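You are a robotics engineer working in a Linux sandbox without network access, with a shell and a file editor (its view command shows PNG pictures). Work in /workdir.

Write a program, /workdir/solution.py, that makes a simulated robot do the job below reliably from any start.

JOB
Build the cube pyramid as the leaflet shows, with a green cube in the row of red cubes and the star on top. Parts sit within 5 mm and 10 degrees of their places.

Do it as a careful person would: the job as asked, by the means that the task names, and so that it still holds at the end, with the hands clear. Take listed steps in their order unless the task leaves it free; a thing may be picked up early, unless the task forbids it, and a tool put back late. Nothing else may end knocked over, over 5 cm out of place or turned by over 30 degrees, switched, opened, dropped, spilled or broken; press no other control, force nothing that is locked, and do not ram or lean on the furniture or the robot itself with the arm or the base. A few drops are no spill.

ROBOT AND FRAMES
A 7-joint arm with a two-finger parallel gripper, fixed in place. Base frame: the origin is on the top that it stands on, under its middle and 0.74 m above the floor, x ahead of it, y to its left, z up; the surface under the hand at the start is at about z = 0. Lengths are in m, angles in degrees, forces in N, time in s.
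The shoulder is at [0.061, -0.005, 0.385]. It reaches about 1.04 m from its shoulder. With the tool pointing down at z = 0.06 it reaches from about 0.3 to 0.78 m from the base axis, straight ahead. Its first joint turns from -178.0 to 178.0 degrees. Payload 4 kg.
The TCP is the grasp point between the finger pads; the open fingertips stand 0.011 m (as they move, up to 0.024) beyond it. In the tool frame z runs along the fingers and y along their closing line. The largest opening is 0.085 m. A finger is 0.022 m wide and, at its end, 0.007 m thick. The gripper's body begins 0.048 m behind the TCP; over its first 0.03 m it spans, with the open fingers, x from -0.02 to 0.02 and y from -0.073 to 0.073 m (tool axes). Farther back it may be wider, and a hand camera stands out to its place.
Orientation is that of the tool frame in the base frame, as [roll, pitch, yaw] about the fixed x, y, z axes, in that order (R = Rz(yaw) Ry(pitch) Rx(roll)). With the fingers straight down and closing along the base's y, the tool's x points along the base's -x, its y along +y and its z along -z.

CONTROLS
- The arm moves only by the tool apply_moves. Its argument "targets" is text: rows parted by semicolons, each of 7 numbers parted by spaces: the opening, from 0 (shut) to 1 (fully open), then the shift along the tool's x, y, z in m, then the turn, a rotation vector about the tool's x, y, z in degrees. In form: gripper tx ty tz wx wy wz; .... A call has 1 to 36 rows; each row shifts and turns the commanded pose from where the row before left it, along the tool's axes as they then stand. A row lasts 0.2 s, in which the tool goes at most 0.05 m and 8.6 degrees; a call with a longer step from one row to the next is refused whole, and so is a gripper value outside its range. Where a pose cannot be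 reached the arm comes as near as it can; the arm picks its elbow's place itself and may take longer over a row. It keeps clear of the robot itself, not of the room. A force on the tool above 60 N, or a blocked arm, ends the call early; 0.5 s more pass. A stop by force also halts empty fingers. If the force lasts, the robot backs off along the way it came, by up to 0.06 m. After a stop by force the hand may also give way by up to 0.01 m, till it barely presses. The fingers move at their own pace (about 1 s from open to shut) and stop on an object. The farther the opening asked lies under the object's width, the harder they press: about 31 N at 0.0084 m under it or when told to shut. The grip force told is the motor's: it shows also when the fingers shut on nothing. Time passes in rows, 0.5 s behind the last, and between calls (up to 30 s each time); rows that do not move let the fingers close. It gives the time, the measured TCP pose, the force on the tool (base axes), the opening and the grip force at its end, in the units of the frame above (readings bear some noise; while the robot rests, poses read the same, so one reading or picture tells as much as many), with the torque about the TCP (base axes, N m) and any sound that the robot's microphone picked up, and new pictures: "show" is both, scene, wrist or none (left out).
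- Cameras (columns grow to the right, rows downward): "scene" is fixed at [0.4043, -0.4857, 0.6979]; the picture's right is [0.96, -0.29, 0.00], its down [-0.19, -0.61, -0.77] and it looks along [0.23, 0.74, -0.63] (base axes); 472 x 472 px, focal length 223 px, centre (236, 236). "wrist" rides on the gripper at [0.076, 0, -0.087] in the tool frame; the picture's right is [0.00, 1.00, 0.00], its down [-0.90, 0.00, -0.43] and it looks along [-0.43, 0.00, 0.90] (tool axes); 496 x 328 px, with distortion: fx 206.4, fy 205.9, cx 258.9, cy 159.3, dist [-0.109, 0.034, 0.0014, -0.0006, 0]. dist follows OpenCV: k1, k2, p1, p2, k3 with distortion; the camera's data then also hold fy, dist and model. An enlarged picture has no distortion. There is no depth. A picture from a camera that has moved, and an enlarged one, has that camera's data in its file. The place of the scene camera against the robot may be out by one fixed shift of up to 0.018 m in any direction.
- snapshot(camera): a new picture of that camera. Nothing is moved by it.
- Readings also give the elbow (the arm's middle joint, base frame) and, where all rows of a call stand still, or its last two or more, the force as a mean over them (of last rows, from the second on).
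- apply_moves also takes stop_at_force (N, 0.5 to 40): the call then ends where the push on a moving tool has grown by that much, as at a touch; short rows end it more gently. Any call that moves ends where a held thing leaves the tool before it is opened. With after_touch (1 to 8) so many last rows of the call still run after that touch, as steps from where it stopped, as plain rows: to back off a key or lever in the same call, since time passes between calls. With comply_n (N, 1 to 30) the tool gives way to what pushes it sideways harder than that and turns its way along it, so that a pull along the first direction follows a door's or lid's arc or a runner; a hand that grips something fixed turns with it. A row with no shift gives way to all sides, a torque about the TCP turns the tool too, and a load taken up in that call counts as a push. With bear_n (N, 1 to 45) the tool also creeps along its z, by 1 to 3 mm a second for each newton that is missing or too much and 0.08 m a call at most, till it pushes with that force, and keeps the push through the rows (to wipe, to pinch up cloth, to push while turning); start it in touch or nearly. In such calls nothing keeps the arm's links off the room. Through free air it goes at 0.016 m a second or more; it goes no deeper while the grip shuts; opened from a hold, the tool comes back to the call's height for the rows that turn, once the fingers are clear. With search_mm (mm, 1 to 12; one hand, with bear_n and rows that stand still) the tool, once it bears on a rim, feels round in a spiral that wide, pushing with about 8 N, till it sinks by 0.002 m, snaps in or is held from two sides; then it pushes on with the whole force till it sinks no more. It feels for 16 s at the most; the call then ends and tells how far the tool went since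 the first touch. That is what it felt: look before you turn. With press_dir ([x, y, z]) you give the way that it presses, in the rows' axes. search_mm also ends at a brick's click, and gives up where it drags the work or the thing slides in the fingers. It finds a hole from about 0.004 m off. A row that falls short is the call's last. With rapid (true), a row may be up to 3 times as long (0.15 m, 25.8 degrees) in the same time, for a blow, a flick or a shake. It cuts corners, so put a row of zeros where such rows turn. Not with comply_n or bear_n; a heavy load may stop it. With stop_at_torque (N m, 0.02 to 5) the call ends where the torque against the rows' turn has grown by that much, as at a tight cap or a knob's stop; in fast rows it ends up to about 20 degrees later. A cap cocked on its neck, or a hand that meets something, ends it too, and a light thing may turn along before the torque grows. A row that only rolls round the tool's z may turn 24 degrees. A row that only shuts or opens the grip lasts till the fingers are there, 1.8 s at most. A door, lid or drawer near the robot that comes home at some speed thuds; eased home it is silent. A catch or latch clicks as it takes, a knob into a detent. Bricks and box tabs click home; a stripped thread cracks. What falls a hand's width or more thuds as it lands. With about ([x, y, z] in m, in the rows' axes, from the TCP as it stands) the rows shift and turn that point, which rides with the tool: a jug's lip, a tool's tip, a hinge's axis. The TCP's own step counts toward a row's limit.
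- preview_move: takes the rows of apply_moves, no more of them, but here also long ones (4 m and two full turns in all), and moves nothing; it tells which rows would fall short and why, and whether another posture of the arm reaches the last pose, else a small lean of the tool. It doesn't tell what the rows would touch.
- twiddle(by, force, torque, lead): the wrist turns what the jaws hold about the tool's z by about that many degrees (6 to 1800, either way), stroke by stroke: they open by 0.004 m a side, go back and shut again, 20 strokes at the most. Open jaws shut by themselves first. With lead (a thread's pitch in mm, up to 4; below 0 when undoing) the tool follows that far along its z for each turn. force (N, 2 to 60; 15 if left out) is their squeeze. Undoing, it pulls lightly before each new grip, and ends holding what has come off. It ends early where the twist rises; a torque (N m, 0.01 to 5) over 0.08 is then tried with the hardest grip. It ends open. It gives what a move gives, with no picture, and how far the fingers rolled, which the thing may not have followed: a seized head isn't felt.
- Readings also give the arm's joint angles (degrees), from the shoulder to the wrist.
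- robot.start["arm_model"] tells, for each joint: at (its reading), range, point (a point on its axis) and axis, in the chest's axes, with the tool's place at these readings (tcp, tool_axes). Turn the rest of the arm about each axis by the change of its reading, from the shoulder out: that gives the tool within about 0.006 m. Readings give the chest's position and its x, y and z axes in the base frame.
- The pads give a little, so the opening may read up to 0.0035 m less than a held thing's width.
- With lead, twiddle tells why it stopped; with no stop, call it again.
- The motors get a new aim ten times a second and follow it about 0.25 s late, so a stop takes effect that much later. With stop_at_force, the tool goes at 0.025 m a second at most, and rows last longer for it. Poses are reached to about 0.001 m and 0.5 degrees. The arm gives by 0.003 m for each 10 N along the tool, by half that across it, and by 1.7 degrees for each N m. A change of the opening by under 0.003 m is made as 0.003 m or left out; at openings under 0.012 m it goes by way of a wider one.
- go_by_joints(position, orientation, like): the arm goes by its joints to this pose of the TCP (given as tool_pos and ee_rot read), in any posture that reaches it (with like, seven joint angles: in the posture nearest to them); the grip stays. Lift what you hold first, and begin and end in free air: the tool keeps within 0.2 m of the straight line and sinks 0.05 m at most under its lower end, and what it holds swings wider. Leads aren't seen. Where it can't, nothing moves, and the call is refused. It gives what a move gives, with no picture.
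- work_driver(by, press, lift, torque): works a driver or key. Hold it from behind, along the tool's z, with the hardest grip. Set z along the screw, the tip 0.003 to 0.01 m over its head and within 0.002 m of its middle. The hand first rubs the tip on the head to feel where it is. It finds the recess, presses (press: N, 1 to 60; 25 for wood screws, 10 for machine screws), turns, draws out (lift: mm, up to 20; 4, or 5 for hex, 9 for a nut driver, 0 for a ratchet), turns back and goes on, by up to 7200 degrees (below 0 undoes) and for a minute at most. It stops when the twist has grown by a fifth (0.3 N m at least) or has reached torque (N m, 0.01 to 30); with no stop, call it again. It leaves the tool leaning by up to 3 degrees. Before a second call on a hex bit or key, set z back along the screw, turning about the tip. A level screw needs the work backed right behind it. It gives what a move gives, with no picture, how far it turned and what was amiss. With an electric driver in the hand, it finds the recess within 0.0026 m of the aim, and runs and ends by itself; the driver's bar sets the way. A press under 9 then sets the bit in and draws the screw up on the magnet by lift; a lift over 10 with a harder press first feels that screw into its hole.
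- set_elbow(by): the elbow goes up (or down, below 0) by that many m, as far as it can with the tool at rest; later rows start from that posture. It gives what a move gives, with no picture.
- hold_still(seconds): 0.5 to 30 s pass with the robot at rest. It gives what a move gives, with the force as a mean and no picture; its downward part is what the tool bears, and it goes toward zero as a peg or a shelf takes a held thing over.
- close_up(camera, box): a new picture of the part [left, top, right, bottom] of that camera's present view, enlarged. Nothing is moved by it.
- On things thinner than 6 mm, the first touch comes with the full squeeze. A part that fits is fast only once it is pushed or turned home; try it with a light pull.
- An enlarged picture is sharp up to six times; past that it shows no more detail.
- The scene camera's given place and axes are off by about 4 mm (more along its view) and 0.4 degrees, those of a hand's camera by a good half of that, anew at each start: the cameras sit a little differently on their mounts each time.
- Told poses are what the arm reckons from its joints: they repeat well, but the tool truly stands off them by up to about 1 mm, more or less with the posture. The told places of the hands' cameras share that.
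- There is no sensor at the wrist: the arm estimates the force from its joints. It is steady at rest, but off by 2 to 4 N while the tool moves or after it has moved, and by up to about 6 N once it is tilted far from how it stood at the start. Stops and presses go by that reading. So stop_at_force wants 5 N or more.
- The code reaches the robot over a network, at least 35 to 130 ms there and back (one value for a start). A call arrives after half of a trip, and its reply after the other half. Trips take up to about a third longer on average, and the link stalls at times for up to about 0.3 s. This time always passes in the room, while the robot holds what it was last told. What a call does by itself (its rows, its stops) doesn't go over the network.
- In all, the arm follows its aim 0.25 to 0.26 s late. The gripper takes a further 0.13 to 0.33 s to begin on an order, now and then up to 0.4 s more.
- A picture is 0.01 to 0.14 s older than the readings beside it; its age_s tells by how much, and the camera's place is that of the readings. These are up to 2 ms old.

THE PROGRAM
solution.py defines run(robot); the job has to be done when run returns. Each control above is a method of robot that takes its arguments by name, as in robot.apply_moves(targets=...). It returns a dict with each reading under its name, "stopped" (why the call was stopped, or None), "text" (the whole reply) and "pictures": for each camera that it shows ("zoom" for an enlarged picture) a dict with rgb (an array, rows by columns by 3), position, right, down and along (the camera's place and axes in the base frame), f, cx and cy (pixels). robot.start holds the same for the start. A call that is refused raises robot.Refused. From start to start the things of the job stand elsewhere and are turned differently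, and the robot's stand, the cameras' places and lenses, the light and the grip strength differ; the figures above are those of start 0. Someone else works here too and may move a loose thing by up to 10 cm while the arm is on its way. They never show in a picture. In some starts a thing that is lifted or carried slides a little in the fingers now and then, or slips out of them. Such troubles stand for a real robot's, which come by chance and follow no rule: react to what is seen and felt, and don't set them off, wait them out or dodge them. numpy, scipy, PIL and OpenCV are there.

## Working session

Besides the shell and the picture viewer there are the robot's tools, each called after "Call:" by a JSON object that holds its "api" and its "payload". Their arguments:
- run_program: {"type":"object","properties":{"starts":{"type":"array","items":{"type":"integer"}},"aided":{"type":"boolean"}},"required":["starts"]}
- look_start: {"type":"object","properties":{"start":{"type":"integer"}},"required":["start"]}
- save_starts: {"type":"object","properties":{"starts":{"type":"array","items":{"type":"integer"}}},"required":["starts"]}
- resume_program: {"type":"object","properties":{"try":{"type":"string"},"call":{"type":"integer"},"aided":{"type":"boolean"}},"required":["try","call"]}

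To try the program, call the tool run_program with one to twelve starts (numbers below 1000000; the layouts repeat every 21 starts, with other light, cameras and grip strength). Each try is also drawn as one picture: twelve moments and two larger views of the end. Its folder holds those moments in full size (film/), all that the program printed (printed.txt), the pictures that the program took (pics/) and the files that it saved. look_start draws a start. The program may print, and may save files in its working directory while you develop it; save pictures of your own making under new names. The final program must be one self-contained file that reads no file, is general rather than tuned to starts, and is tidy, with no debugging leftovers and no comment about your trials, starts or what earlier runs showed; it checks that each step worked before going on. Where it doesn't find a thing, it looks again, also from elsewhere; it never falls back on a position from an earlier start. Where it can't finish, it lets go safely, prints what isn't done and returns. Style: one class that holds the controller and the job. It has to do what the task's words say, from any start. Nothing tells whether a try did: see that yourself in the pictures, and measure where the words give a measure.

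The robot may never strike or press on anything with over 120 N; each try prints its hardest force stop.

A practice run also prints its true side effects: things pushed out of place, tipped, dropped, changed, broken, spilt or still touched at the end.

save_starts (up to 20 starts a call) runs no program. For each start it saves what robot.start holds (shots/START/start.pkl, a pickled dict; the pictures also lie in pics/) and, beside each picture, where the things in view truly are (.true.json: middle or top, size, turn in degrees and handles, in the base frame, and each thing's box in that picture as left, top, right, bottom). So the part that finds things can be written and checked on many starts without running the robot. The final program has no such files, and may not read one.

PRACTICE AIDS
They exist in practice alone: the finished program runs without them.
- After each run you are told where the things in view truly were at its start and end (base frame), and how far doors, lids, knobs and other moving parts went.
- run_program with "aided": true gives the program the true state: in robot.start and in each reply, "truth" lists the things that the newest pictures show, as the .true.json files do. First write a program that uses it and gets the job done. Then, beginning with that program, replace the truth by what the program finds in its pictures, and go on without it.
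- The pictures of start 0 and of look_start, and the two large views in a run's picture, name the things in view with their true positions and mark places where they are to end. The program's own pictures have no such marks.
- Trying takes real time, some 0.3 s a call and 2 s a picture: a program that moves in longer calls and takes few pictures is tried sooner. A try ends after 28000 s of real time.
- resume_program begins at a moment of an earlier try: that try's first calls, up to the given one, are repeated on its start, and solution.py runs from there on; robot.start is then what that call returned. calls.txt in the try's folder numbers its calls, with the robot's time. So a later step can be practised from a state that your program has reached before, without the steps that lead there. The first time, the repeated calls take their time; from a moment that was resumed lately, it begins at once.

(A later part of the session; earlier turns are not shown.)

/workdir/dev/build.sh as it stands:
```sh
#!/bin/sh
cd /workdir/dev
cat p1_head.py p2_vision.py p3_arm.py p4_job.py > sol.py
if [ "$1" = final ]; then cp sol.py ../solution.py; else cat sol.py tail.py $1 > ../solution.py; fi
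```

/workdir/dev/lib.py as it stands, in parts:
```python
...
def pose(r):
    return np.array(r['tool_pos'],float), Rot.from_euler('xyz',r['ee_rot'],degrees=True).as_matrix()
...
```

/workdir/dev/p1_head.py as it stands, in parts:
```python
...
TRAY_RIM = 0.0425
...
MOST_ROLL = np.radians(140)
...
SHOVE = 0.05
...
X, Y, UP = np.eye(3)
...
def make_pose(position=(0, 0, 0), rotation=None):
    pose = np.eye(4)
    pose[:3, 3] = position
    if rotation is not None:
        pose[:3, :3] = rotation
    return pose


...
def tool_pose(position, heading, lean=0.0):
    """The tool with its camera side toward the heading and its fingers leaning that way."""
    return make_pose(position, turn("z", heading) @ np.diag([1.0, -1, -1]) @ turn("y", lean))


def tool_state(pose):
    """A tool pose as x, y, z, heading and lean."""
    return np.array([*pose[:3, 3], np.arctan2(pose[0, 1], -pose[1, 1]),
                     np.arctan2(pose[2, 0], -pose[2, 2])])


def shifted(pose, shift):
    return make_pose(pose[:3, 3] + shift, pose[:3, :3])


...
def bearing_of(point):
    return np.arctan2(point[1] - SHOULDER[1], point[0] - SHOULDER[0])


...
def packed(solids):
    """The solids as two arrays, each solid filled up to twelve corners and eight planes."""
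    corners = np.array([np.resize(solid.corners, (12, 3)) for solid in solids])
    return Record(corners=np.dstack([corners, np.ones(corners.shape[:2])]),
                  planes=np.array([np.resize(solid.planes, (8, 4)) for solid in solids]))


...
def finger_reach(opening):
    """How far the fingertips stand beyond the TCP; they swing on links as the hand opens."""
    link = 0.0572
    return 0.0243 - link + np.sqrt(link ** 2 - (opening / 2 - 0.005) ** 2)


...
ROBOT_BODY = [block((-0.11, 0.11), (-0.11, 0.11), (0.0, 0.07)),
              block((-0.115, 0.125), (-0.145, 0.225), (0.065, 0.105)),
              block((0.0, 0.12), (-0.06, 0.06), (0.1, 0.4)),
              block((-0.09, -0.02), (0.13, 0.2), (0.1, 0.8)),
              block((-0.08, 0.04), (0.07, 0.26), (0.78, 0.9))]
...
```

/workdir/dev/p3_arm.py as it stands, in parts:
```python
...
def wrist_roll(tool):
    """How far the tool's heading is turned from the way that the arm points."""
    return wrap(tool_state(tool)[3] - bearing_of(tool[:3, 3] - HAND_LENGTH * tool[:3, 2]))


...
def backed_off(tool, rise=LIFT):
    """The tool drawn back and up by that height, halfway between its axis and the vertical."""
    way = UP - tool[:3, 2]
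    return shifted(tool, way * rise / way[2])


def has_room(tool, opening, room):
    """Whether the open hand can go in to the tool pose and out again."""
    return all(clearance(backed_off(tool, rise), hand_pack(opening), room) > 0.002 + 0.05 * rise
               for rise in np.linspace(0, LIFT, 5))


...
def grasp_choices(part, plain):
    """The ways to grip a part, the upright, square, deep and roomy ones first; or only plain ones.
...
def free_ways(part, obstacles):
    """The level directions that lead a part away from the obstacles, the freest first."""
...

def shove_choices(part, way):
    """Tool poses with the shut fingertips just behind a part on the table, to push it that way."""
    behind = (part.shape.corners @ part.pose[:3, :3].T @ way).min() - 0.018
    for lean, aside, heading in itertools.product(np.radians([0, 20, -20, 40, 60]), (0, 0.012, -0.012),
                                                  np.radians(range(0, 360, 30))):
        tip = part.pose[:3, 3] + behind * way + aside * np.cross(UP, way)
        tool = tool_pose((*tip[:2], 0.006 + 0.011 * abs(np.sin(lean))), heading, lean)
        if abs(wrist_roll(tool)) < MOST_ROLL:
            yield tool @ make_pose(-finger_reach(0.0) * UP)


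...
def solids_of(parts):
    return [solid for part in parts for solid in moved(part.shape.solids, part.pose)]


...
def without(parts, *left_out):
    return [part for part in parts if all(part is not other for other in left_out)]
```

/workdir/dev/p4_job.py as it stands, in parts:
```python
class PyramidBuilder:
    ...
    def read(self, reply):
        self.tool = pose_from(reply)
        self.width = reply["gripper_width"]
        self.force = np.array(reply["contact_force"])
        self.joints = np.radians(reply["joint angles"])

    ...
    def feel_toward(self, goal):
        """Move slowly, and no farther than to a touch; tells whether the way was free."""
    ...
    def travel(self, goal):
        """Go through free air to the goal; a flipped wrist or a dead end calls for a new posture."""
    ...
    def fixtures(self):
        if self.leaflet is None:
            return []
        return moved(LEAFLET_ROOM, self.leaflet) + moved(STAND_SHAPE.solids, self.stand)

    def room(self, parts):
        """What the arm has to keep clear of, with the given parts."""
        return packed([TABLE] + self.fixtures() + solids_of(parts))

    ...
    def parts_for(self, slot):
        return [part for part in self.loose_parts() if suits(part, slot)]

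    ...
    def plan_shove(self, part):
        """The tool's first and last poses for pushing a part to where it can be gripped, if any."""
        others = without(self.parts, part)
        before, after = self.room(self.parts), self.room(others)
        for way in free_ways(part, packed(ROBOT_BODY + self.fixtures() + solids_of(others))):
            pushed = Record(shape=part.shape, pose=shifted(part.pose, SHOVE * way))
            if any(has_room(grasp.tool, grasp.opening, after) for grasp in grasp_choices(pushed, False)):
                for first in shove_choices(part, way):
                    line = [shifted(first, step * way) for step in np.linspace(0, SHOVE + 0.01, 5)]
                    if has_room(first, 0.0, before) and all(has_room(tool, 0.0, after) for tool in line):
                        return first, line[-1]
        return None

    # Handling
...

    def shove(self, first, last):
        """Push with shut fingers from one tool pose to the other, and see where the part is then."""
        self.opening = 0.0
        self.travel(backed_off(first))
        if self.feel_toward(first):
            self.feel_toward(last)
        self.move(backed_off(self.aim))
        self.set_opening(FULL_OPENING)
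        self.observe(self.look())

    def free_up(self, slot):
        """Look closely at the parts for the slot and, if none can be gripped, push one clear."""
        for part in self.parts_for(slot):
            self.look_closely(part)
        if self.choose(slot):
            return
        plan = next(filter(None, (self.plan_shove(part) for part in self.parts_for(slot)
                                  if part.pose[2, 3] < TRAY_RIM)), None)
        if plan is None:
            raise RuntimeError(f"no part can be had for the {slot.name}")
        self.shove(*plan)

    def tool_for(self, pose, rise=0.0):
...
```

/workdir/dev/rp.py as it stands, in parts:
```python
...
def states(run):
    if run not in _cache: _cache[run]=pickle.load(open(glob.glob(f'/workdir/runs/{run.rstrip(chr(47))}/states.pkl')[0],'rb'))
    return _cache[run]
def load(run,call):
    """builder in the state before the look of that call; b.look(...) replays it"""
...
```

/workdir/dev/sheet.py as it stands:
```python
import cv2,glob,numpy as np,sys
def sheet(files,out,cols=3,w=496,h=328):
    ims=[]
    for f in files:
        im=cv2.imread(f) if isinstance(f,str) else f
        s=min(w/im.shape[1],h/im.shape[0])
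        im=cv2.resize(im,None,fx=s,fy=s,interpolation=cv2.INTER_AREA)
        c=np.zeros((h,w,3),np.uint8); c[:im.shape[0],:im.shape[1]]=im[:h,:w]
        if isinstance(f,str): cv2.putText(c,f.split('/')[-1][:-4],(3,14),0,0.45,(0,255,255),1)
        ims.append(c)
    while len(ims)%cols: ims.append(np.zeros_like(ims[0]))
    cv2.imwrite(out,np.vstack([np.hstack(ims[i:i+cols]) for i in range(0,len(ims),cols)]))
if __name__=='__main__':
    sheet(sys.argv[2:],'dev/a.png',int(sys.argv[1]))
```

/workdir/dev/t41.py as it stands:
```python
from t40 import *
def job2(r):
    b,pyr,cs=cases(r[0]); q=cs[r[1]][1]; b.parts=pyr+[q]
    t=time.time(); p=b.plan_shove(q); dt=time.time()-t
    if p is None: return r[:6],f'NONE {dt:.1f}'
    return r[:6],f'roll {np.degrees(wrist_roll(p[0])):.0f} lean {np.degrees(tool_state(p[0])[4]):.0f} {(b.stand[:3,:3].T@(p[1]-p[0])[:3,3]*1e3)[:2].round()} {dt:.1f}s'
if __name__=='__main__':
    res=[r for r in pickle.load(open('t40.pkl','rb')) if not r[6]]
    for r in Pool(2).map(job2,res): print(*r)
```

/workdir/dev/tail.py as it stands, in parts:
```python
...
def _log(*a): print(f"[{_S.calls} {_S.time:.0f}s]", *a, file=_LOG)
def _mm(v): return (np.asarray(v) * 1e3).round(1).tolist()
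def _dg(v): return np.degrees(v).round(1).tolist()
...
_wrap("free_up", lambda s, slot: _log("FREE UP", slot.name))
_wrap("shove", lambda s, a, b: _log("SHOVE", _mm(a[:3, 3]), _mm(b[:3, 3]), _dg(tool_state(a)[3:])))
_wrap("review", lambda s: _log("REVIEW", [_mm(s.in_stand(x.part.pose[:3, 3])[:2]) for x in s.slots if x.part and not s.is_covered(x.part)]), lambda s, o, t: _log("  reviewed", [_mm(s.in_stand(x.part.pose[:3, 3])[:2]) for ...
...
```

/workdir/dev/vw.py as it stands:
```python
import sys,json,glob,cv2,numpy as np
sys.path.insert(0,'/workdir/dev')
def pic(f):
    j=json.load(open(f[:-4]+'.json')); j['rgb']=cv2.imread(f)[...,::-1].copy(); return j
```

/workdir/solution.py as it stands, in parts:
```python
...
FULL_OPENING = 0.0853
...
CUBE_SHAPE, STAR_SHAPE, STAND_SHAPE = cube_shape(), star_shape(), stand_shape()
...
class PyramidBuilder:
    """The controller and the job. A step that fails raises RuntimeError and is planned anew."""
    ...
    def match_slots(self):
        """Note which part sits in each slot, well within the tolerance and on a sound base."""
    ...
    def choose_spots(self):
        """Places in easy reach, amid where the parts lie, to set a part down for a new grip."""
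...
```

```bash
cd /workdir/dev; cat > edl.py <<'E'
def sub(f,a,b,n=1):
    s=open(f).read(); assert s.count(a)==n,(f,a,s.count(a)); open(f,'w').write(s.replace(a,b))
P='p4_job.py'
E
cat > ed2.py <<'E'
from edl import *
sub('p3_arm.py','''def shove_choices(part, way):
    """Tool poses with the shut fingertips just behind a part on the table, to push it that way."""
    behind = (part.shape.corners @ part.pose[:3, :3].T @ way).min() - 0.018
    for lean, aside, heading in itertools.product(np.radians([0, 20, -20, 40, 60]), (0, 0.012, -0.012),
                                                  np.radians(range(0, 360, 30))):
        tip = part.pose[:3, 3] + behind * way + aside * np.cross(UP, way)
        tool = tool_pose((*tip[:2], 0.006 + 0.011 * abs(np.sin(lean))), heading, lean)
        if abs(wrist_roll(tool)) < MOST_ROLL:
            yield tool @ make_pose(-finger_reach(0.0) * UP)
''','''def shove_choices(part, ways):
    """Lines of tool poses along which shut fingertips push a part one of the ways over the table."""
    for lean, way, aside, roll in itertools.product(np.radians([0, 20, -20, 40]), ways, (0, 0.012, -0.012),
                                                    np.radians(sorted(range(-120, 121, 30), key=abs))):
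        behind = (part.shape.corners @ part.pose[:3, :3].T @ way).min() - 0.018
        tip = part.pose[:3, 3] + behind * way + aside * np.cross(UP, way)
        tool = tool_pose((*tip[:2], 0.006 + 0.011 * abs(np.sin(lean))), bearing_of(tip) + roll, lean)
        yield [shifted(tool @ make_pose(-finger_reach(0.0) * UP), step * way)
               for step in np.linspace(0, SHOVE + 0.01, 5)]
''')
sub(P,'''        """The tool's first and last poses for pushing a part to where it can be gripped, if any."""
        others = without(self.parts, part)
        before, after = self.room(self.parts), self.room(others)
        for way in free_ways(part, packed(ROBOT_BODY + self.fixtures() + solids_of(others))):
            pushed = Record(shape=part.shape, pose=shifted(part.pose, SHOVE * way))
            if any(has_room(grasp.tool, grasp.opening, after) for grasp in grasp_choices(pushed, False)):
                for first in shove_choices(part, way):
                    line = [shifted(first, step * way) for step in np.linspace(0, SHOVE + 0.01, 5)]
                    if has_room(first, 0.0, before) and all(has_room(tool, 0.0, after) for tool in line):
                        return first, line[-1]
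        return None
''','''        """A line of tool poses that pushes a part to where it can be gripped, if there is one."""
        others = without(self.parts, part)
        before, after = self.room(self.parts), self.room(others)

        def helps(way):
            pushed = Record(shape=part.shape, pose=shifted(part.pose, SHOVE * way))
            return any(has_room(grasp.tool, grasp.opening, after) for grasp in grasp_choices(pushed, False))

        ways = filter(helps, free_ways(part, packed(ROBOT_BODY + self.fixtures() + solids_of(others))))
        return next((line for line in shove_choices(part, ways)
                     if has_room(line[0], 0.0, before) and all(has_room(tool, 0.0, after) for tool in line)), None)
''')
sub(P,'''    def shove(self, first, last):
        """Push with shut fingers from one tool pose to the other, and see where the part is then."""
        self.opening = 0.0
        self.travel(backed_off(first))
        if self.feel_toward(first):
            self.feel_toward(last)
''','''    def shove(self, line):
        """Push with shut fingers along a line of tool poses, and see where the part is then."""
        self.opening = 0.0
        self.travel(backed_off(line[0]))
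        if self.feel_toward(line[0]):
            self.feel_toward(line[-1])
''')
sub(P,'''        plan = next(filter(None, (self.plan_shove(part) for part in self.parts_for(slot)
                                  if part.pose[2, 3] < TRAY_RIM)), None)
        if plan is None:
            raise RuntimeError(f"no part can be had for the {slot.name}")
        self.shove(*plan)
''','''        for part in self.parts_for(slot):
            line = part.pose[2, 3] < TRAY_RIM and self.plan_shove(part)
            if line:
                self.shove(line)
                return
        raise RuntimeError(f"no part can be had for the {slot.name}")
''')
sub('tail.py','''lambda s, a, b: _log("SHOVE", _mm(a[:3, 3]), _mm(b[:3, 3]), _dg(tool_state(a)[3:])))''','''lambda s, l: _log("SHOVE", _mm(l[0][:3, 3]), _mm(l[-1][:3, 3]), _dg(tool_state(l[0])[3:])))''')
E
python3 ed2.py && ./build.sh && sed -i 's/(p\[1\]-p\[0\])/(p[-1]-p[0])/' t41.py && python3 t41.py | cut -c1-140; grep -n "" /workdir/runs/020_start3/calls.txt | sed -n 355,366p | cut -c1-140
```

```text
(0, 2, True, np.int64(1), [0.145, 0.2], [0.128, -0.03]) roll -30 lean 0 [-58. -16.] 1.0s
(0, 11, True, np.int64(1), [0.118, 0.198], [0.101, -0.031]) roll -30 lean 0 [ 58. -15.] 1.4s
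(1, 8, True, np.int64(1), [-0.125, -0.0], [-0.123, -0.22]) roll -79 lean 20 [-15.  58.] 0.5s
(2, 2, True, np.int64(1), [-0.115, 0.157], [-0.136, -0.044]) roll -60 lean 0 [-52. -30.] 0.4s
(3, 9, True, np.int64(1), [-0.156, 0.299], [-0.247, 0.067]) roll 108 lean -20 [-15.  58.] 2.3s
(6, 10, True, np.int64(2), [0.012, -0.06], [0.018, -0.282]) roll -75 lean -20 [-52. -30.] 0.9s
(7, 8, True, np.int64(1), [-0.039, 0.186], [0.033, -0.037]) roll -60 lean 0 [ 58. -16.] 0.3s
(8, 9, False, np.int64(0), [0.201, 0.275], [0.247, 0.039]) NONE 2.0
(9, 1, False, np.int64(0), [0.243, 0.241], [0.242, 0.022]) NONE 2.8
(9, 9, True, np.int64(2), [0.248, 0.25], [0.246, 0.031]) NONE 1.5
(10, 5, True, np.int64(1), [0.123, 0.175], [0.177, -0.045]) roll -30 lean 0 [ 58. -15.] 0.3s
(10, 8, True, np.int64(0), [0.205, 0.289], [0.256, 0.072]) NONE 4.1
(10, 12, True, np.int64(1), [0.201, 0.258], [0.253, 0.04]) NONE 2.2
(11, 4, True, np.int64(1), [-0.16, 0.179], [-0.159, -0.042]) roll 30 lean 0 [-58. -16.] 0.2s
(11, 7, True, np.int64(2), [0.24, 0.253], [0.242, 0.023]) NONE 1.4
(12, 11, True, np.int64(1), [0.149, 0.177], [0.187, -0.042]) roll -30 lean 0 [ 58. -16.] 0.4s
(13, 7, True, np.int64(1), [0.129, 0.185], [0.156, -0.044]) roll 0 lean 0 [-52. -30.] 0.4s
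(13, 8, True, np.int64(2), [-0.109, 0.035], [-0.083, -0.19]) roll 101 lean 20 [-52. -30.] 0.4s
(14, 4, True, np.int64(2), [-0.063, 0.057], [-0.006, -0.137]) roll 49 lean -20 [-58.  16.] 0.5s
(14, 11, True, np.int64(2), [0.203, 0.237], [0.248, 0.061]) NONE 3.7
(15, 6, True, np.int64(2), [0.212, 0.26], [0.242, 0.034]) NONE 2.5
(15, 10, True, np.int64(1), [-0.227, 0.187], [-0.199, -0.031]) roll -60 lean 0 [ 58. -16.] 1.3s
(16, 0, True, np.int64(2), [0.002, 0.185], [-0.0, -0.021]) NONE 1.0
(16, 1, True, np.int64(1), [-0.17, 0.178], [-0.171, -0.031]) roll -60 lean 0 [-58. -16.] 0.4s
(16, 4, True, np.int64(2), [-0.247, -0.115], [-0.245, -0.324]) NONE 1.1
(17, 7, False, np.int64(0), [-0.193, 0.274], [-0.248, 0.07]) NONE 11.4
(18, 10, False, np.int64(0), [0.201, 0.25], [0.237, 0.041]) NONE 4.2
355:355 497.8 s apply_moves
356:356 498.9 s apply_moves
357:357 500.2 s apply_moves
358:358 500.3 s preview_move
359:359 504.3 s apply_moves
360:360 504.3 s snapshot
361:361 505.0 s preview_move
362:362 508.3 s apply_moves
363:363 508.3 s snapshot
364:364 511.8 s preview_move
365:365 514.3 s apply_moves
366:366 514.4 s snapshot
```

```bash
cd /workdir/dev; cat > mkres.py <<'E'
"""mkres.py RUN CALL [extra]: dev build that resumes from the state before that look"""
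import sys,base64,os
from rp import *
run,call=sys.argv[1],int(sys.argv[2])
S=states(run); st=next(s for s in S if s['call']==call)
b=load(run,[s for s in S if len(s['parts'])>=15][0]['call']); b.choose_spots()
def plain(x):
    if isinstance(x,np.ndarray): return ('A',x.tolist())
    if isinstance(x,dict): return {k:plain(v) for k,v in x.items()}
    if isinstance(x,list): return [plain(v) for v in x]
    if isinstance(x,np.generic): return x.item()
    return x
st=dict(st,spots=[np.array(s) for s in b.spots])
open('resume.py','w').write(f'''

_ST = {plain(st)!r}
def _un(x):
    if isinstance(x, tuple): return np.array(x[1])
    if isinstance(x, dict): return {{k: _un(v) for k, v in x.items()}}
    if isinstance(x, list): return [_un(v) for v in x]
    return x
_init = PyramidBuilder.__init__
def _resume(self, robot):
    _init(self, robot); st = _un(_ST)
    def part(d):
        sh = STAR_SHAPE if d["star"] else CUBE_SHAPE
        return Record(colour=d["colour"], shape=sh, pose=d["pose"], span=d["span"], grip=d["grip"], gripped=d["gripped"], slid=d["slid"], hold=sh.holds[d["hold"]])
    for k in ("mount", "doubt", "stand", "leaflet", "spots"): setattr(self, k, st[k])
    self.parts = [part(d) for d in st["parts"]]; self.held = st["held"] and part(st["held"])
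    self.opening = 0.0 if self.held else min(self.width, FULL_OPENING); self.match_slots(); self.shaken = True
PyramidBuilder.__init__ = _resume
''')
os.system('./build.sh "resume.py '+' '.join(sys.argv[3:])+'"')
E
python3 mkres.py 020_start3 360; tail -c 600 ../solution.py; cat /workdir/runs/020_start3/printed.txt | head
```

```text
t):
    _init(self, robot); st = _un(_ST)
    def part(d):
        sh = STAR_SHAPE if d["star"] else CUBE_SHAPE
        return Record(colour=d["colour"], shape=sh, pose=d["pose"], span=d["span"], grip=d["grip"], gripped=d["gripped"], slid=d["slid"], hold=sh.holds[d["hold"]])
    for k in ("mount", "doubt", "stand", "leaflet", "spots"): setattr(self, k, st[k])
    self.parts = [part(d) for d in st["parts"]]; self.held = st["held"] and part(st["held"])
    self.opening = 0.0 if self.held else min(self.width, FULL_OPENING); self.match_slots(); self.shaken = True
PyramidBuilder.__init__ = _resume
Setback: the part slipped out of the fingers.
Setback: the part slipped out of the fingers.
Setback: the part slipped out of the fingers.
Setback: there is no room to grip the part.
Setback: no part can be had for the star.
Setback: no part can be had for the star.
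Setback: no part can be had for the star.
Setback: no part can be had for the star.
Setback: no part can be had for the star.
Not done: star
```

Call:
{"api": "resume_program", "payload": {"try": "020_start3", "call": 360}}

```text
start 3: the program ran to its end; ended at 801 s after 163 calls; force stops 0; side effects: none; picture: runs/021_start3/film.png
truly, at the start (base frame, m): cube middle [0.096, 0.281, 0.018], turned 10.0 degrees; cube middle [0.118, 0.437, 0.018], turned 2.0 degrees; cube middle [0.499, 0.173, 0.018], turned 95.0 degrees; cube middle [0.665, 0.386, 0.018], turned -79.0 degrees; cube middle [0.42, 0.167, 0.018], turned -127.0 degrees; cube middle [0.254, 0.262, 0.018], turned -20.0 degrees; cube middle [0.786, 0.277, 0.018], turned -21.0 degrees; cube middle [0.312, 0.158, 0.018], turned -142.0 degrees; cube middle [0.632, 0.267, 0.018], turned 93.0 degrees; cube middle [0.352, 0.342, 0.018], turned -11.0 degrees; cube middle [0.165, 0.244, 0.018], turned -28.0 degrees; cube middle [-0.008, 0.271, 0.018], turned -67.0 degrees; cube middle [0.479, 0.368, 0.018], turned 36.0 degrees; cube middle [0.341, 0.043, 0.018], turned 54.0 degrees; cube middle [0.235, 0.365, 0.018], turned 28.0 degrees; star topper middle [0.648, 0.137, 0.032], turned -139.0 degrees
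truly, at the end (base frame, m): cube middle [0.448, 0.25, 0.054], turned -90.0 degrees; cube middle [0.392, 0.25, 0.162], turned -90.0 degrees; cube middle [0.355, 0.25, 0.09], turned 0.0 degrees; cube middle [0.484, 0.25, 0.054], turned -90.0 degrees; cube middle [0.335, 0.25, 0.054], turned 180.0 degrees; cube middle [0.466, 0.25, 0.09], turned 0.0 degrees; cube middle [0.391, 0.25, 0.09], turned 0.0 degrees; cube middle [0.429, 0.251, 0.09], turned 179.0 degrees; cube middle [0.43, 0.25, 0.162], turned 90.0 degrees; cube middle [0.409, 0.25, 0.054], turned -90.0 degrees; cube middle [0.411, 0.251, 0.198], turned -91.0 degrees; cube middle [0.449, 0.251, 0.126], turned 180.0 degrees; cube middle [0.372, 0.25, 0.054], turned 0.0 degrees; cube middle [0.412, 0.251, 0.126], turned 0.0 degrees; cube middle [0.373, 0.25, 0.126], turned 1.0 degrees; star topper middle [0.412, 0.251, 0.239], turned -1.0 degrees
Setback: there is no room to grip the part.
Setback: the grip failed.
Setback: the grip failed.
Setback: the grip failed.
The pyramid stands, with the star on top.
```

```bash
cd /workdir/dev; grep -vE "^\[[0-9]+ [0-9]+s\]  move" /workdir/runs/021_start3/log.txt | cut -c1-200 | head -70
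```

```text
[0 0s] SEARCH missing 1
[3 506s]   NEW yellow*@[461.4, 196.7, 31.5] yaw 41.7 tilt 0.0
[3 506s] REVIEW [[0.5, 0.8]]
[6 510s]   reviewed [[0.7, 0.8]]
[6 510s] PICK yellow*@[461.4, 196.7, 31.5] yaw 41.7 tilt 0.0 for None
[9 514s]   GONE yellow*@[461.4, 196.7, 31.5] yaw 41.7 tilt 0.0
[9 514s]   NEW yellow*@[469.3, 204.0, 17.6] yaw 118.5 tilt 101.6
[9 514s] TROUBLE in pick there is no room to grip the part
[9 514s] REVIEW [[0.7, 0.8]]
[12 519s]   reviewed [[0.7, 0.8]]
[12 519s] FREE UP star
[15 525s] SHOVE [409.7, 199.6, 32.4] [467.6, 184.1, 32.4] [-89.3, -20.0]
[22 549s]   GONE yellow*@[469.6, 204.2, 17.4] yaw 118.4 tilt 102.2
[22 549s]   NEW yellow*@[505.0, 197.1, 14.4] yaw 103.9 tilt 105.3
[22 549s] PICK yellow*@[505.0, 197.1, 14.4] yaw 103.9 tilt 105.3 for None
[31 564s] TROUBLE in pick the grip failed
[31 564s] REVIEW [[0.7, 0.8]]
[34 568s]   reviewed [[0.5, 1.1]]
[34 568s] PICK yellow*@[505.8, 194.9, 13.9] yaw 110.3 tilt 110.0 for None
[43 583s]   GONE yellow*@[504.5, 194.3, 13.0] yaw 111.5 tilt 110.5
[43 583s]   NEW yellow*@[499.9, 199.4, 13.6] yaw 122.8 tilt 108.8
[43 583s] TROUBLE in pick the grip failed
[43 583s] REVIEW [[0.5, 1.1]]
[46 587s]   reviewed [[0.9, 1.0]]
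[46 587s] FREE UP star
[49 592s] SHOVE [442.7, 166.3, 32.4] [500.7, 181.8, 32.4] [54.1, 20.0]
[56 608s]   GONE yellow*@[501.6, 199.8, 16.0] yaw 122.8 tilt 105.4
[56 608s]   NEW yellow*@[527.4, 218.7, 12.8] yaw 132.6 tilt 107.4
[56 608s] PICK yellow*@[527.4, 218.7, 12.8] yaw 132.6 tilt 107.4 for None
[65 624s]   GONE yellow*@[525.9, 217.5, 13.7] yaw 133.1 tilt 109.6
[65 624s]   NEW yellow*@[518.2, 219.0, 14.0] yaw 145.4 tilt 109.3
[65 624s] TROUBLE in pick the grip failed
[65 624s] REVIEW [[0.9, 1.0]]
[68 628s]   reviewed [[0.5, 1.0]]
[68 628s] FREE UP star
[71 634s] SHOVE [531.3, 264.4, 30.1] [531.3, 204.4, 30.1] [-0.7, 0.0]
[78 653s]   GONE yellow*@[519.3, 220.1, 16.3] yaw 145.1 tilt 105.2
[78 653s]   NEW yellow*@[519.9, 172.0, 15.1] yaw 145.1 tilt 107.9
[78 653s] PICK yellow*@[519.9, 172.0, 15.1] yaw 145.1 tilt 107.9 for None
[81 660s]   MOVED yellow*@[519.4, 172.4, 20.2] yaw 143.7 tilt 112.6 5.2
[85 670s] SET DOWN
[88 672s]   grip [-11.0, 0.0, 8.7] change [0.0, 0.0, 0.0] [0. 0. 0.] share 0.66 61 free [-13.4, 1.0, 13.8] 3.6 
[89 672s]   grip [-11.0, 0.6, 10.6] change [0.0, 0.6, 1.8] [ 0.8  4.9 -1.2] share 0.55 51 free [-11.0, 0.6, 10.6] 0.0 SLID
[91 686s] STOPPED stopped in row 16: the force on the tool changed by as much as was asked; the commanded pose now lies on the row's line, as far along as the tool got [-1.0, 1.2, 1.0]
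[94 689s]   MOVED yellow*@[509.6, 125.2, 20.2] yaw 106.7 tilt 111.8 4.9
[94 689s]   RELEASED seen [99.5, -124.8, 20.2] 16.7 tilt 111.8 span 0.2 filled 15
[94 689s] PICK yellow*@[509.6, 125.2, 20.2] yaw 106.7 tilt 111.8 for None
[97 692s]   MOVED yellow*@[506.8, 124.3, 13.4] yaw 105.7 tilt 109.9 7.4
[101 701s] SET DOWN
[104 706s]   grip [-10.7, 0.0, 20.3] change [0.0, 0.0, 0.0] [0. 0. 0.] share 0.76 97 free [-11.8, 0.1, 19.8] 0.9 
[105 706s]   grip [-11.4, 0.1, 19.9] change [-0.7, 0.1, -0.4] [-0.1  0.3  0.2] share 0.64 84 free [-10.9, 0.0, 19.0] 1.3 
[110 723s]   RELEASED seen [152.7, -124.1, 31.5] 14.4 tilt 0.0 span 0.22 filled 15
[110 723s] PICK yellow*@[563.1, 126.0, 31.5] yaw 104.4 tilt 0.0 for star
[120 742s] PLACE star
[123 746s]   grip [0.0, 0.0, 17.7] change [-0.3, 0.0, 0.3] [ 0.1 -0.1  0.1] share 0.88 64 free [-0.0, 0.1, 17.8] 0.2 
[125 748s]   grip [0.1, 0.1, 17.8] change [0.1, 0.0, 0.1] [-0.   0.1  0. ] share 0.9 66 free [-0.1, 0.1, 18.2] 0.3 
[126 750s]   lower ok to 11.0 at [-0.2, -0.6, 10.3] in stand [0.0, 0.4, 249.8] f [1.2, 2.5, 1.8] [-0.34, 0.35, -0.02]
[127 750s]   grip [0.1, 0.0, 17.9] change [0.0, -0.0, 0.1] [-0.  0.  0.] share 0.86 63 free [-0.1, 0.0, 18.2] 0.4 
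[130 753s]   lower JAM to 4.0 at [0.6, -0.1, 7.1] in stand [0.2, 0.9, 246.6] f [-1.9, 1.3, 8.1] [-0.46, -0.09, -0.08]
[132 754s]   grip [0.1, 0.1, 17.8] change [0.0, 0.0, -0.0] [-0. -0. -0.] share 0.9 66 free [-0.1, 0.0, 18.2] 0.3 
[134 757s]   lower JAM to 4.0 at [1.0, -0.1, 6.9] in stand [-0.0, 1.0, 246.4] f [-1.3, 1.8, 6.6] [-0.22, -0.28, 0.06]
[136 758s]   grip [0.2, 0.0, 17.8] change [0.0, -0.0, -0.0] [-0.  0. -0.] share 0.86 63 free [-0.2, 0.0, 18.4] 0.3 
[138 763s]   lower JAM to 4.0 at [0.6, -0.1, 7.2] in stand [0.9, 0.9, 246.7] f [-1.9, 1.6, 6.7] [-0.57, 0.06, -0.03]
[140 764s]   grip [0.2, 0.0, 17.8] change [0.0, 0.0, -0.0] [-0.  0.  0.] share 0.85 62 free [-0.2, 0.0, 18.4] 0.3 
[144 772s]   lower JAM to 4.0 at [0.1, 0.3, 7.4] in stand [-0.3, 2.0, 246.9] f [-2.5, 1.1, 7.3] [-0.24, 0.1, 0.08]
[146 774s]   grip [0.2, 0.1, 17.8] change [0.0, 0.0, -0.0] [0. 0. 0.] share 0.84 61 free [0.0, 0.1, 18.1] 0.3 
[148 780s]   lower JAM to 4.0 at [0.6, 0.3, 6.9] in stand [0.2, 0.8, 246.4] f [-0.6, 0.8, 6.7] [-0.12, 0.03, -0.06]
[150 781s]   grip [0.2, 0.0, 17.8] change [0.0, -0.0, 0.0] [-0. -0. -0.] share 0.85 62 free [0.0, 0.0, 18.1] 0.3 
[152 787s] STOPPED stopped in row 4: the force on the tool changed by as much as was asked; the commanded pose now lies on the row's line, as far along as the tool got [-0.6, 1.7, 1.4]
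[152 787s]   lower JAM to 4.0 at [-0.1, 0.1, 7.5] in stand [-1.9, 1.2, 247.0] f [-0.6, 1.7, 1.4] [-0.33, 0.22, 0.02]
```

View /workdir/runs/021_start3/film.png

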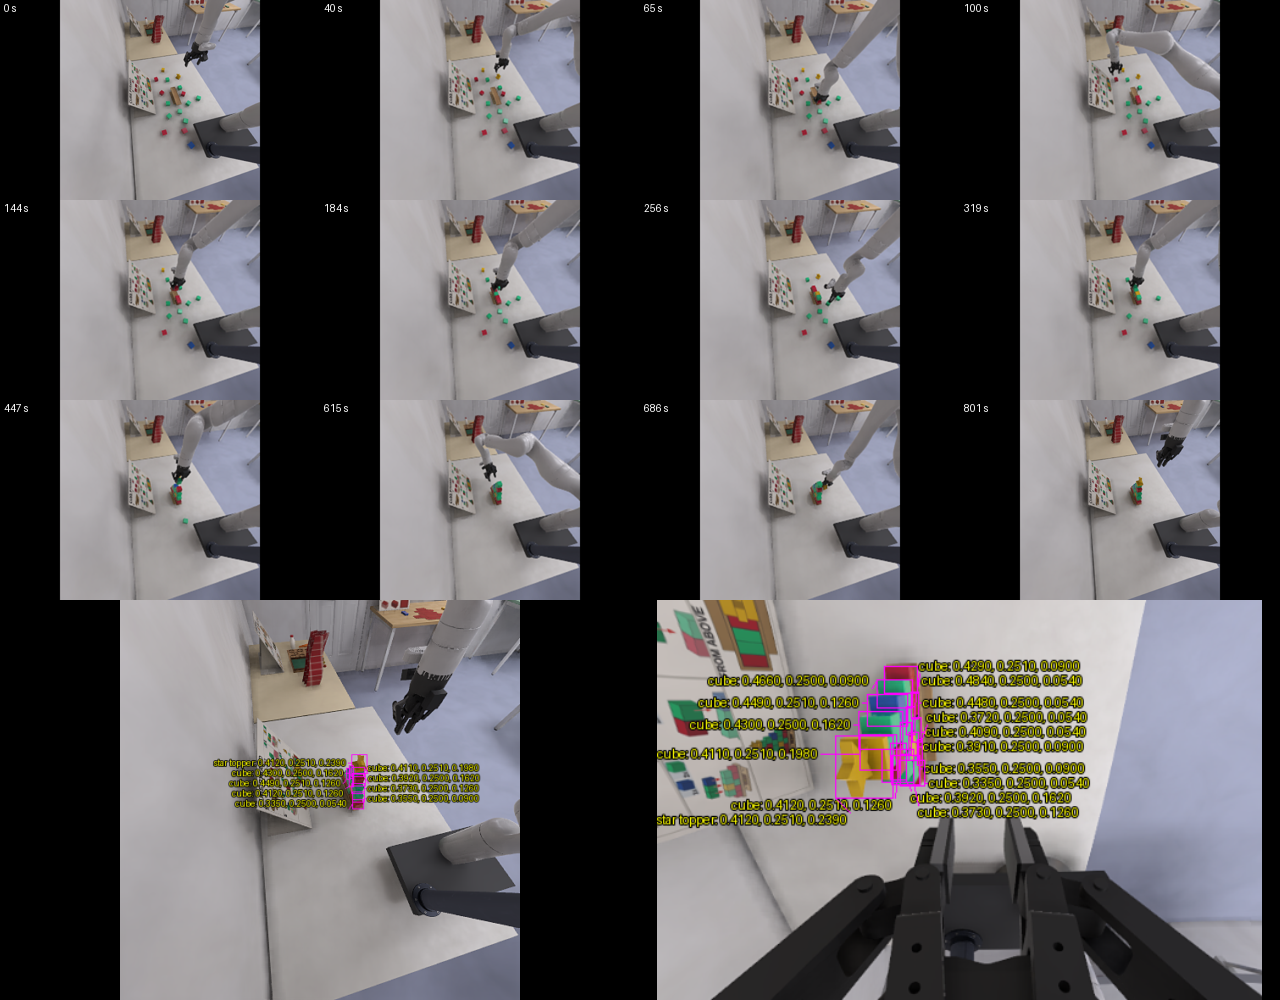

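```bash
cd /workdir/dev; sed -n '/^\[22 549s\] PICK/,/^\[65 624s\] TROUBLE/p' /workdir/runs/021_start3/log.txt | cut -c1-190; sed -n '/^\[120 742s\] PLACE/,$p' /workdir/runs/021_start3/log.txt | grep -v final | grep -v grip | cut -c1-190
```

```text
[22 549s] PICK yellow*@[505.0, 197.1, 14.4] yaw 103.9 tilt 105.3 for None
[24 554s]  move 16  [544.1, 201.4, 104.5] [1.6, -30.2] err [-0.7, 0.6, -0.7] j [12, 72, -18, 48, 7, 90, -22] e 516 w 79.1 f [-2.0, 1.5, 0.7]
[26 555s]  move 4  [547.2, 196.9, 103.2] [-3.5, -35.0] err [-0.2, 0.0, 0.5] j [10, 76, -18, 40, 4, 97, -24] e 486 w 83.2 f [-0.5, 1.2, 0.3]
[27 559s]  move 17 F [523.5, 198.6, 23.3] [-3.5, -35.0] err [0.7, 0.1, -1.4] j [10, 81, -19, 46, 6, 87, -24] e 452 w 83.2 f [-0.7, 1.1, 1.1]
[28 561s]  move 1  [523.9, 198.8, 24.6] [-3.5, -35.0] err [1.1, 0.3, -0.1] j [10, 81, -19, 46, 6, 87, -24] e 453 w 47.5 f [-1.6, 1.8, 1.9]
[29 563s]  move 1  [523.9, 198.8, 24.5] [-3.5, -35.0] err [1.1, 0.3, -0.2] j [10, 81, -19, 46, 6, 87, -24] e 453 w 83.2 f [-1.0, 2.0, -0.6]
[30 564s]  move 6  [548.7, 197.1, 101.9] [-3.5, -35.0] err [1.3, 0.2, -0.8] j [10, 77, -19, 39, 5, 98, -24] e 482 w 83.2 f [-2.3, 2.8, 0.0]
[31 564s] TROUBLE in pick the grip failed
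[31 564s] REVIEW [[0.7, 0.8]]
[33 568s]  move 14  [410.5, 250.5, 297.1] [35.3, 0.0] err [-0.4, -0.4, -0.9] j [14, 26, -31, 98, 16, 60, -15] e 763 w 83.2 f [-0.4, 1.7, 1.5]
[34 568s]   reviewed [[0.5, 1.1]]
[34 568s] PICK yellow*@[505.8, 194.9, 13.9] yaw 110.3 tilt 110.0 for None
[36 572s]  move 15  [550.0, 200.6, 103.3] [2.4, -34.8] err [0.3, 0.2, -0.2] j [13, 78, -17, 36, 6, 100, -20] e 475 w 83.2 f [-0.4, 1.3, 0.9]
[38 574s]  move 3  [558.8, 201.3, 106.4] [3.4, -35.3] err [0.5, 0.2, -0.0] j [13, 80, -17, 30, 6, 104, -18] e 459 w 73.2 f [-0.2, 1.8, 0.5]
[39 578s]  move 17 F [533.6, 200.1, 28.7] [3.4, -35.0] err [-0.2, 0.5, 0.3] j [13, 83, -18, 40, 8, 92, -19] e 439 w 73.2 f [-1.0, 1.8, 1.4]
[40 580s]  move 1  [533.7, 200.2, 28.8] [3.5, -35.0] err [-0.1, 0.6, 0.4] j [13, 83, -18, 40, 8, 92, -19] e 439 w 33.2 f [-1.1, 1.9, 1.6]
[41 581s]  move 1  [533.7, 200.1, 28.7] [3.5, -35.0] err [-0.1, 0.5, 0.3] j [13, 83, -18, 40, 8, 93, -19] e 439 w 72.4 f [-1.3, 1.8, 1.4]
[42 583s]  move 6  [557.6, 201.9, 107.3] [3.5, -35.0] err [-0.7, 0.8, 0.9] j [13, 80, -18, 31, 7, 104, -19] e 462 w 72.4 f [-0.7, 0.7, -0.7]
[43 583s]   GONE yellow*@[504.5, 194.3, 13.0] yaw 111.5 tilt 110.5
[43 583s]   NEW yellow*@[499.9, 199.4, 13.6] yaw 122.8 tilt 108.8
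[43 583s] TROUBLE in pick the grip failed
[43 583s] REVIEW [[0.5, 1.1]]
[45 587s]  move 13  [409.9, 251.0, 297.6] [35.8, 0.0] err [-0.8, -0.2, -0.4] j [14, 26, -31, 98, 15, 60, -14] e 764 w 72.4 f [-1.8, 1.9, -0.6]
[46 587s]   reviewed [[0.9, 1.0]]
[46 587s] FREE UP star
[48 592s]  move 15  [495.8, 165.5, 107.4] [84.4, 20.2] err [-0.7, 0.2, -0.2] j [-18, 53, -39, 109, 29, 23, 51] e 640 w 72.4 f [-1.8, 0.9, 0.9]
[49 592s] SHOVE [442.7, 166.3, 32.4] [500.7, 181.8, 32.4] [54.1, 20.0]
[51 597s]  move 8  [435.1, 155.6, 109.9] [54.3, 19.9] err [0.5, 0.5, -0.5] j [-1, 41, -18, 130, 16, -5, 27] e 702 w 0.0 f [-1.2, 1.3, 1.1]
[52 601s]  move 16 F [442.9, 166.1, 31.9] [53.8, 20.0] err [0.2, -0.2, -0.5] j [5, 54, -12, 128, 15, -17, 29] e 632 w 0.0 f [-1.8, 2.3, 1.6]
[53 604s]  move 12 F [499.7, 181.2, 31.5] [53.8, 19.9] err [-1.0, -0.6, -0.9] j [4, 55, -15, 117, 16, -6, 28] e 625 w 0.0 f [-3.5, 2.3, 2.2]
[54 606s]  move 6  [492.0, 170.0, 110.2] [53.8, 20.0] err [-0.6, -0.7, -0.2] j [-2, 44, -21, 119, 16, 4, 27] e 688 w 0.0 f [-0.3, 1.0, 0.8]
[55 608s]  move 1  [492.0, 170.1, 110.0] [53.8, 20.0] err [-0.2, -0.2, -0.3] j [-2, 44, -21, 119, 16, 4, 27] e 688 w 85.3 f [-0.3, 1.1, 0.9]
[56 608s]   GONE yellow*@[501.6, 199.8, 16.0] yaw 122.8 tilt 105.4
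[56 608s]   NEW yellow*@[527.4, 218.7, 12.8] yaw 132.6 tilt 107.4
[56 608s] PICK yellow*@[527.4, 218.7, 12.8] yaw 132.6 tilt 107.4 for None
[58 613s]  move 18  [561.6, 238.4, 103.2] [24.6, -30.0] err [-0.1, -0.0, 0.0] j [25, 78, -3, 30, 2, 102, -2] e 471 w 85.3 f [-1.2, 2.7, 1.8]
[60 615s]  move 4  [566.2, 244.8, 108.2] [30.8, -29.9] err [-0.7, -0.2, -0.2] j [26, 80, -2, 26, 4, 104, 3] e 462 w 69.1 f [-2.3, 1.8, 1.3]
[61 619s]  move 17 F [547.5, 234.0, 29.9] [31.4, -30.0] err [-1.5, -0.3, -0.5] j [26, 82, -2, 36, 4, 92, 3] e 444 w 69.1 f [-1.5, 0.3, 2.8]
[62 621s]  move 1  [548.5, 234.1, 30.5] [31.4, -30.3] err [-0.5, -0.2, 0.1] j [26, 82, -2, 34, 4, 93, 4] e 440 w 33.2 f [-0.8, 1.1, 1.3]
[63 622s]  move 1  [548.5, 234.0, 30.4] [31.4, -30.3] err [-0.5, -0.3, -0.0] j [26, 82, -2, 34, 4, 93, 4] e 440 w 69.7 f [-0.9, 0.9, 1.1]
[64 624s]  move 6  [566.2, 244.8, 108.5] [31.4, -30.1] err [-0.7, -0.2, 0.1] j [26, 80, -2, 26, 4, 105, 4] e 460 w 69.7 f [-1.1, 2.0, 0.7]
[65 624s]   GONE yellow*@[525.9, 217.5, 13.7] yaw 133.1 tilt 109.6
[65 624s]   NEW yellow*@[518.2, 219.0, 14.0] yaw 145.4 tilt 109.3
[65 624s] TROUBLE in pick the grip failed
[120 742s] PLACE star
[122 746s]  move 18  [410.2, 189.8, 279.8] [-0.0, -0.2] err [0.1, -0.3, -0.1] j [65, 26, 52, 108, -25, 58, -2] e 759 w 11.9 f [-0.2, 0.0, -0.6]
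[124 748s]  move 5  [410.5, 251.0, 280.2] [-0.1, 0.1] err [-0.1, -0.2, -0.0] j [70, 30, 50, 102, -26, 60, -10] e 746 w 11.9 f [-1.0, 1.5, 1.5]
[126 750s]  move 6 F [410.3, 250.6, 267.6] [-0.1, 0.1] err [-0.3, -0.5, -0.7] j [69, 31, 49, 103, -27, 59, -9] e 743 w 11.9 f [1.2, 2.5, 1.8]
[126 750s]   lower ok to 11.0 at [-0.2, -0.6, 10.3] in stand [0.0, 0.4, 249.8] f [1.2, 2.5, 1.8] [-0.34, 0.35, -0.02]
[128 751s]  move 3  [409.5, 250.8, 268.1] [-0.1, 0.2] err [-0.5, -0.4, -0.3] j [69, 31, 49, 103, -27, 59, -9] e 743 w 11.9 f [0.7, 2.1, 1.2]
[129 752s]  move 3  [410.0, 251.1, 268.7] [-0.6, -0.3] err [0.0, -0.1, 0.3] j [69, 31, 49, 102, -27, 59, -9] e 742 w 11.9 f [-1.7, 3.1, 0.3]
[130 753s]  move 4 F [410.6, 251.1, 264.5] [-0.6, -0.3] err [0.6, -0.0, 3.3] j [68, 32, 49, 103, -28, 59, -9] e 741 w 11.9 f [-1.9, 1.3, 8.1]
[130 753s]   lower JAM to 4.0 at [0.6, -0.1, 7.1] in stand [0.2, 0.9, 246.6] f [-1.9, 1.3, 8.1] [-0.46, -0.09, -0.08]
[131 754s]  move 3  [410.0, 250.8, 268.8] [-0.6, -0.3] err [0.0, -0.3, 0.4] j [69, 32, 51, 103, -28, 60, -9] e 741 w 11.9 f [-2.4, 1.3, -0.1]
[133 756s]  move 3  [409.0, 251.2, 267.6] [-0.1, 0.2] err [-0.2, 0.0, -0.7] j [70, 31, 51, 103, -28, 59, -9] e 742 w 11.9 f [-1.8, 1.5, 0.2]
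[134 757s]  move 4 F [410.1, 251.1, 264.2] [-0.1, 0.5] err [1.0, -0.1, 2.6] j [70, 32, 50, 104, -28, 58, -8] e 741 w 11.9 f [-1.3, 1.8, 6.6]
[134 757s]   lower JAM to 4.0 at [1.0, -0.1, 6.9] in stand [-0.0, 1.0, 246.4] f [-1.3, 1.8, 6.6] [-0.22, -0.28, 0.06]
[135 758s]  move 3  [410.0, 251.4, 268.0] [-0.1, 0.2] err [0.9, 0.2, -0.3] j [70, 31, 50, 103, -28, 59, -9] e 742 w 11.9 f [-2.4, 1.1, -0.4]
[137 761s]  move 3  [410.4, 251.1, 268.3] [-0.4, -0.1] err [-0.2, -0.1, -0.0] j [69, 32, 50, 103, -28, 59, -9] e 741 w 11.9 f [-0.6, 1.0, -1.5]
[138 763s]  move 4 F [411.2, 251.1, 264.5] [-0.4, -0.1] err [0.7, -0.0, 3.2] j [69, 32, 50, 103, -28, 59, -9] e 739 w 11.9 f [-1.9, 1.6, 6.7]
[138 763s]   lower JAM to 4.0 at [0.6, -0.1, 7.2] in stand [0.9, 0.9, 246.7] f [-1.9, 1.6, 6.7] [-0.57, 0.06, -0.03]
[139 764s]  move 3  [410.2, 251.3, 268.8] [-0.4, -0.1] err [-0.3, 0.2, 0.5] j [69, 31, 50, 103, -28, 59, -9] e 742 w 11.9 f [-0.8, -0.2, -0.1]
[141 769s]  move 3  [410.1, 251.3, 268.7] [-0.4, -0.1] err [0.2, -0.5, 0.4] j [69, 31, 50, 103, -28, 59, -9] e 742 w 11.9 f [-0.9, -0.1, 0.0]
[142 770s]  move 3  [410.6, 252.0, 268.7] [-0.4, -0.1] err [0.7, 0.2, 0.4] j [69, 31, 50, 102, -28, 59, -9] e 741 w 11.9 f [-2.7, 1.0, 1.3]
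[143 771s]  move 3  [409.6, 252.2, 267.7] [-0.4, -0.1] err [-0.3, 0.4, -0.6] j [69, 31, 50, 103, -28, 59, -9] e 741 w 11.9 f [-1.7, 2.2, 0.2]
[144 772s]  move 4 F [410.0, 252.1, 264.7] [-0.4, -0.1] err [0.3, 0.1, 3.2] j [69, 32, 50, 103, -28, 59, -9] e 740 w 11.9 f [-2.5, 1.1, 7.3]
[144 772s]   lower JAM to 4.0 at [0.1, 0.3, 7.4] in stand [-0.3, 2.0, 246.9] f [-2.5, 1.1, 7.3] [-0.24, 0.1, 0.08]
[145 774s]  move 3  [409.8, 251.8, 268.7] [-0.4, -0.1] err [0.1, -0.2, 0.4] j [69, 31, 50, 103, -28, 59, -9] e 742 w 11.9 f [0.1, 1.7, 1.1]
[147 778s]  move 3  [409.7, 251.0, 268.5] [-0.4, -0.1] err [-0.2, 0.4, 0.2] j [69, 31, 50, 103, -28, 59, -9] e 742 w 11.9 f [-0.9, 3.7, -0.7]
[148 780s]  move 4 F [410.4, 250.9, 264.2] [-0.4, 0.2] err [0.6, 0.1, 3.0] j [69, 32, 50, 103, -28, 58, -9] e 741 w 11.9 f [-0.6, 0.8, 6.7]
[148 780s]   lower JAM to 4.0 at [0.6, 0.3, 6.9] in stand [0.2, 0.8, 246.4] f [-0.6, 0.8, 6.7] [-0.12, 0.03, -0.06]
[149 781s]  move 3  [410.2, 250.8, 268.0] [-0.4, -0.1] err [0.4, -0.0, -0.3] j [69, 31, 50, 103, -28, 59, -9] e 742 w 11.9 f [-0.5, 1.9, 0.2]
[151 786s]  move 3  [408.4, 251.1, 267.9] [-0.0, -0.0] err [-0.1, -0.1, -0.4] j [69, 31, 50, 103, -28, 59, -9] e 743 w 11.9 f [-2.3, -0.1, -0.7]
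[152 787s] STOPPED stopped in row 4: the force on the tool changed by as much as was asked; the commanded pose now lies on the row's line, as far along as the tool got [-0.6, 1.7, 1.4]
[152 787s]  move 4 F [408.4, 251.2, 264.8] [-0.0, -0.0] err [-0.0, 0.1, 3.3] j [69, 31, 49, 104, -28, 58, -9] e 742 w 11.9 f [-0.6, 1.7, 1.4]
[152 787s]   lower JAM to 4.0 at [-0.1, 0.1, 7.5] in stand [-1.9, 1.2, 247.0] f [-0.6, 1.7, 1.4] [-0.33, 0.22, 0.02]
[153 788s]  move 3  [408.4, 251.4, 267.7] [-0.0, -0.0] err [-0.0, 0.3, -0.6] j [69, 31, 49, 103, -27, 59, -9] e 744 w 11.9 f [-1.9, 2.3, 0.6]
[155 793s]  move 3  [411.4, 250.7, 268.4] [-0.5, 0.0] err [0.1, -0.5, 0.1] j [69, 31, 50, 103, -28, 59, -9] e 743 w 11.9 f [-0.6, 1.5, 0.9]
[156 794s]  move 4 F [411.2, 250.9, 260.9] [-0.5, 0.0] err [-0.2, 0.0, -0.4] j [68, 32, 49, 103, -28, 58, -9] e 740 w 11.9 f [-0.7, 1.1, 1.6]
[156 794s]   lower ok to 4.0 at [-0.1, -0.2, 3.6] in stand [0.9, 0.9, 243.1] f [-0.7, 1.1, 1.6] [-0.05, 0.09, 0.12]
[157 796s]  move 3 F [411.7, 251.1, 256.9] [-0.5, 0.0] err [0.3, 0.2, 0.2] j [68, 32, 49, 104, -28, 57, -8] e 739 w 11.9 f [-1.6, 2.3, 1.6]
[157 796s]   lower ok to -1.0 at [1.2, -0.0, -0.4] in stand [1.4, 1.1, 239.1] f [-1.6, 2.3, 1.6] [-0.27, -0.07, 0.15]
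[158 797s]  move 1  [411.7, 251.1, 256.9] [-0.5, 0.0] err [0.3, 0.2, 0.2] j [68, 32, 49, 104, -28, 57, -8] e 739 w 26.5 f [-1.8, 2.3, 1.5]
[159 798s]  move 6  [410.6, 250.5, 335.1] [-0.5, 0.0] err [-0.8, -0.3, 0.4] j [72, 26, 53, 96, -22, 69, -14] e 760 w 26.5 f [-0.8, 1.2, -0.4]
[160 798s]   RELEASED seen [1.8, 0.7, 239.5] -0.8 tilt 0.0 span 0.2 filled 16
[162 801s]  move 7  [411.4, 140.3, 370.0] [-0.3, -0.1] err [0.7, 0.3, 0.0] j [65, 16, 56, 101, -14, 70, -6] e 788 w 26.5 f [-2.4, 1.4, 0.5]
[163 801s] END real 367 cpu 65
[163 801s] STAND 0.41048112472301884 0.25004922224863957 0.001604774531745582 mount [-0.2, -0.5, -0.2] [-2.1, 0.9, -1.4] stand [410.5, 250.0] 0.09
```

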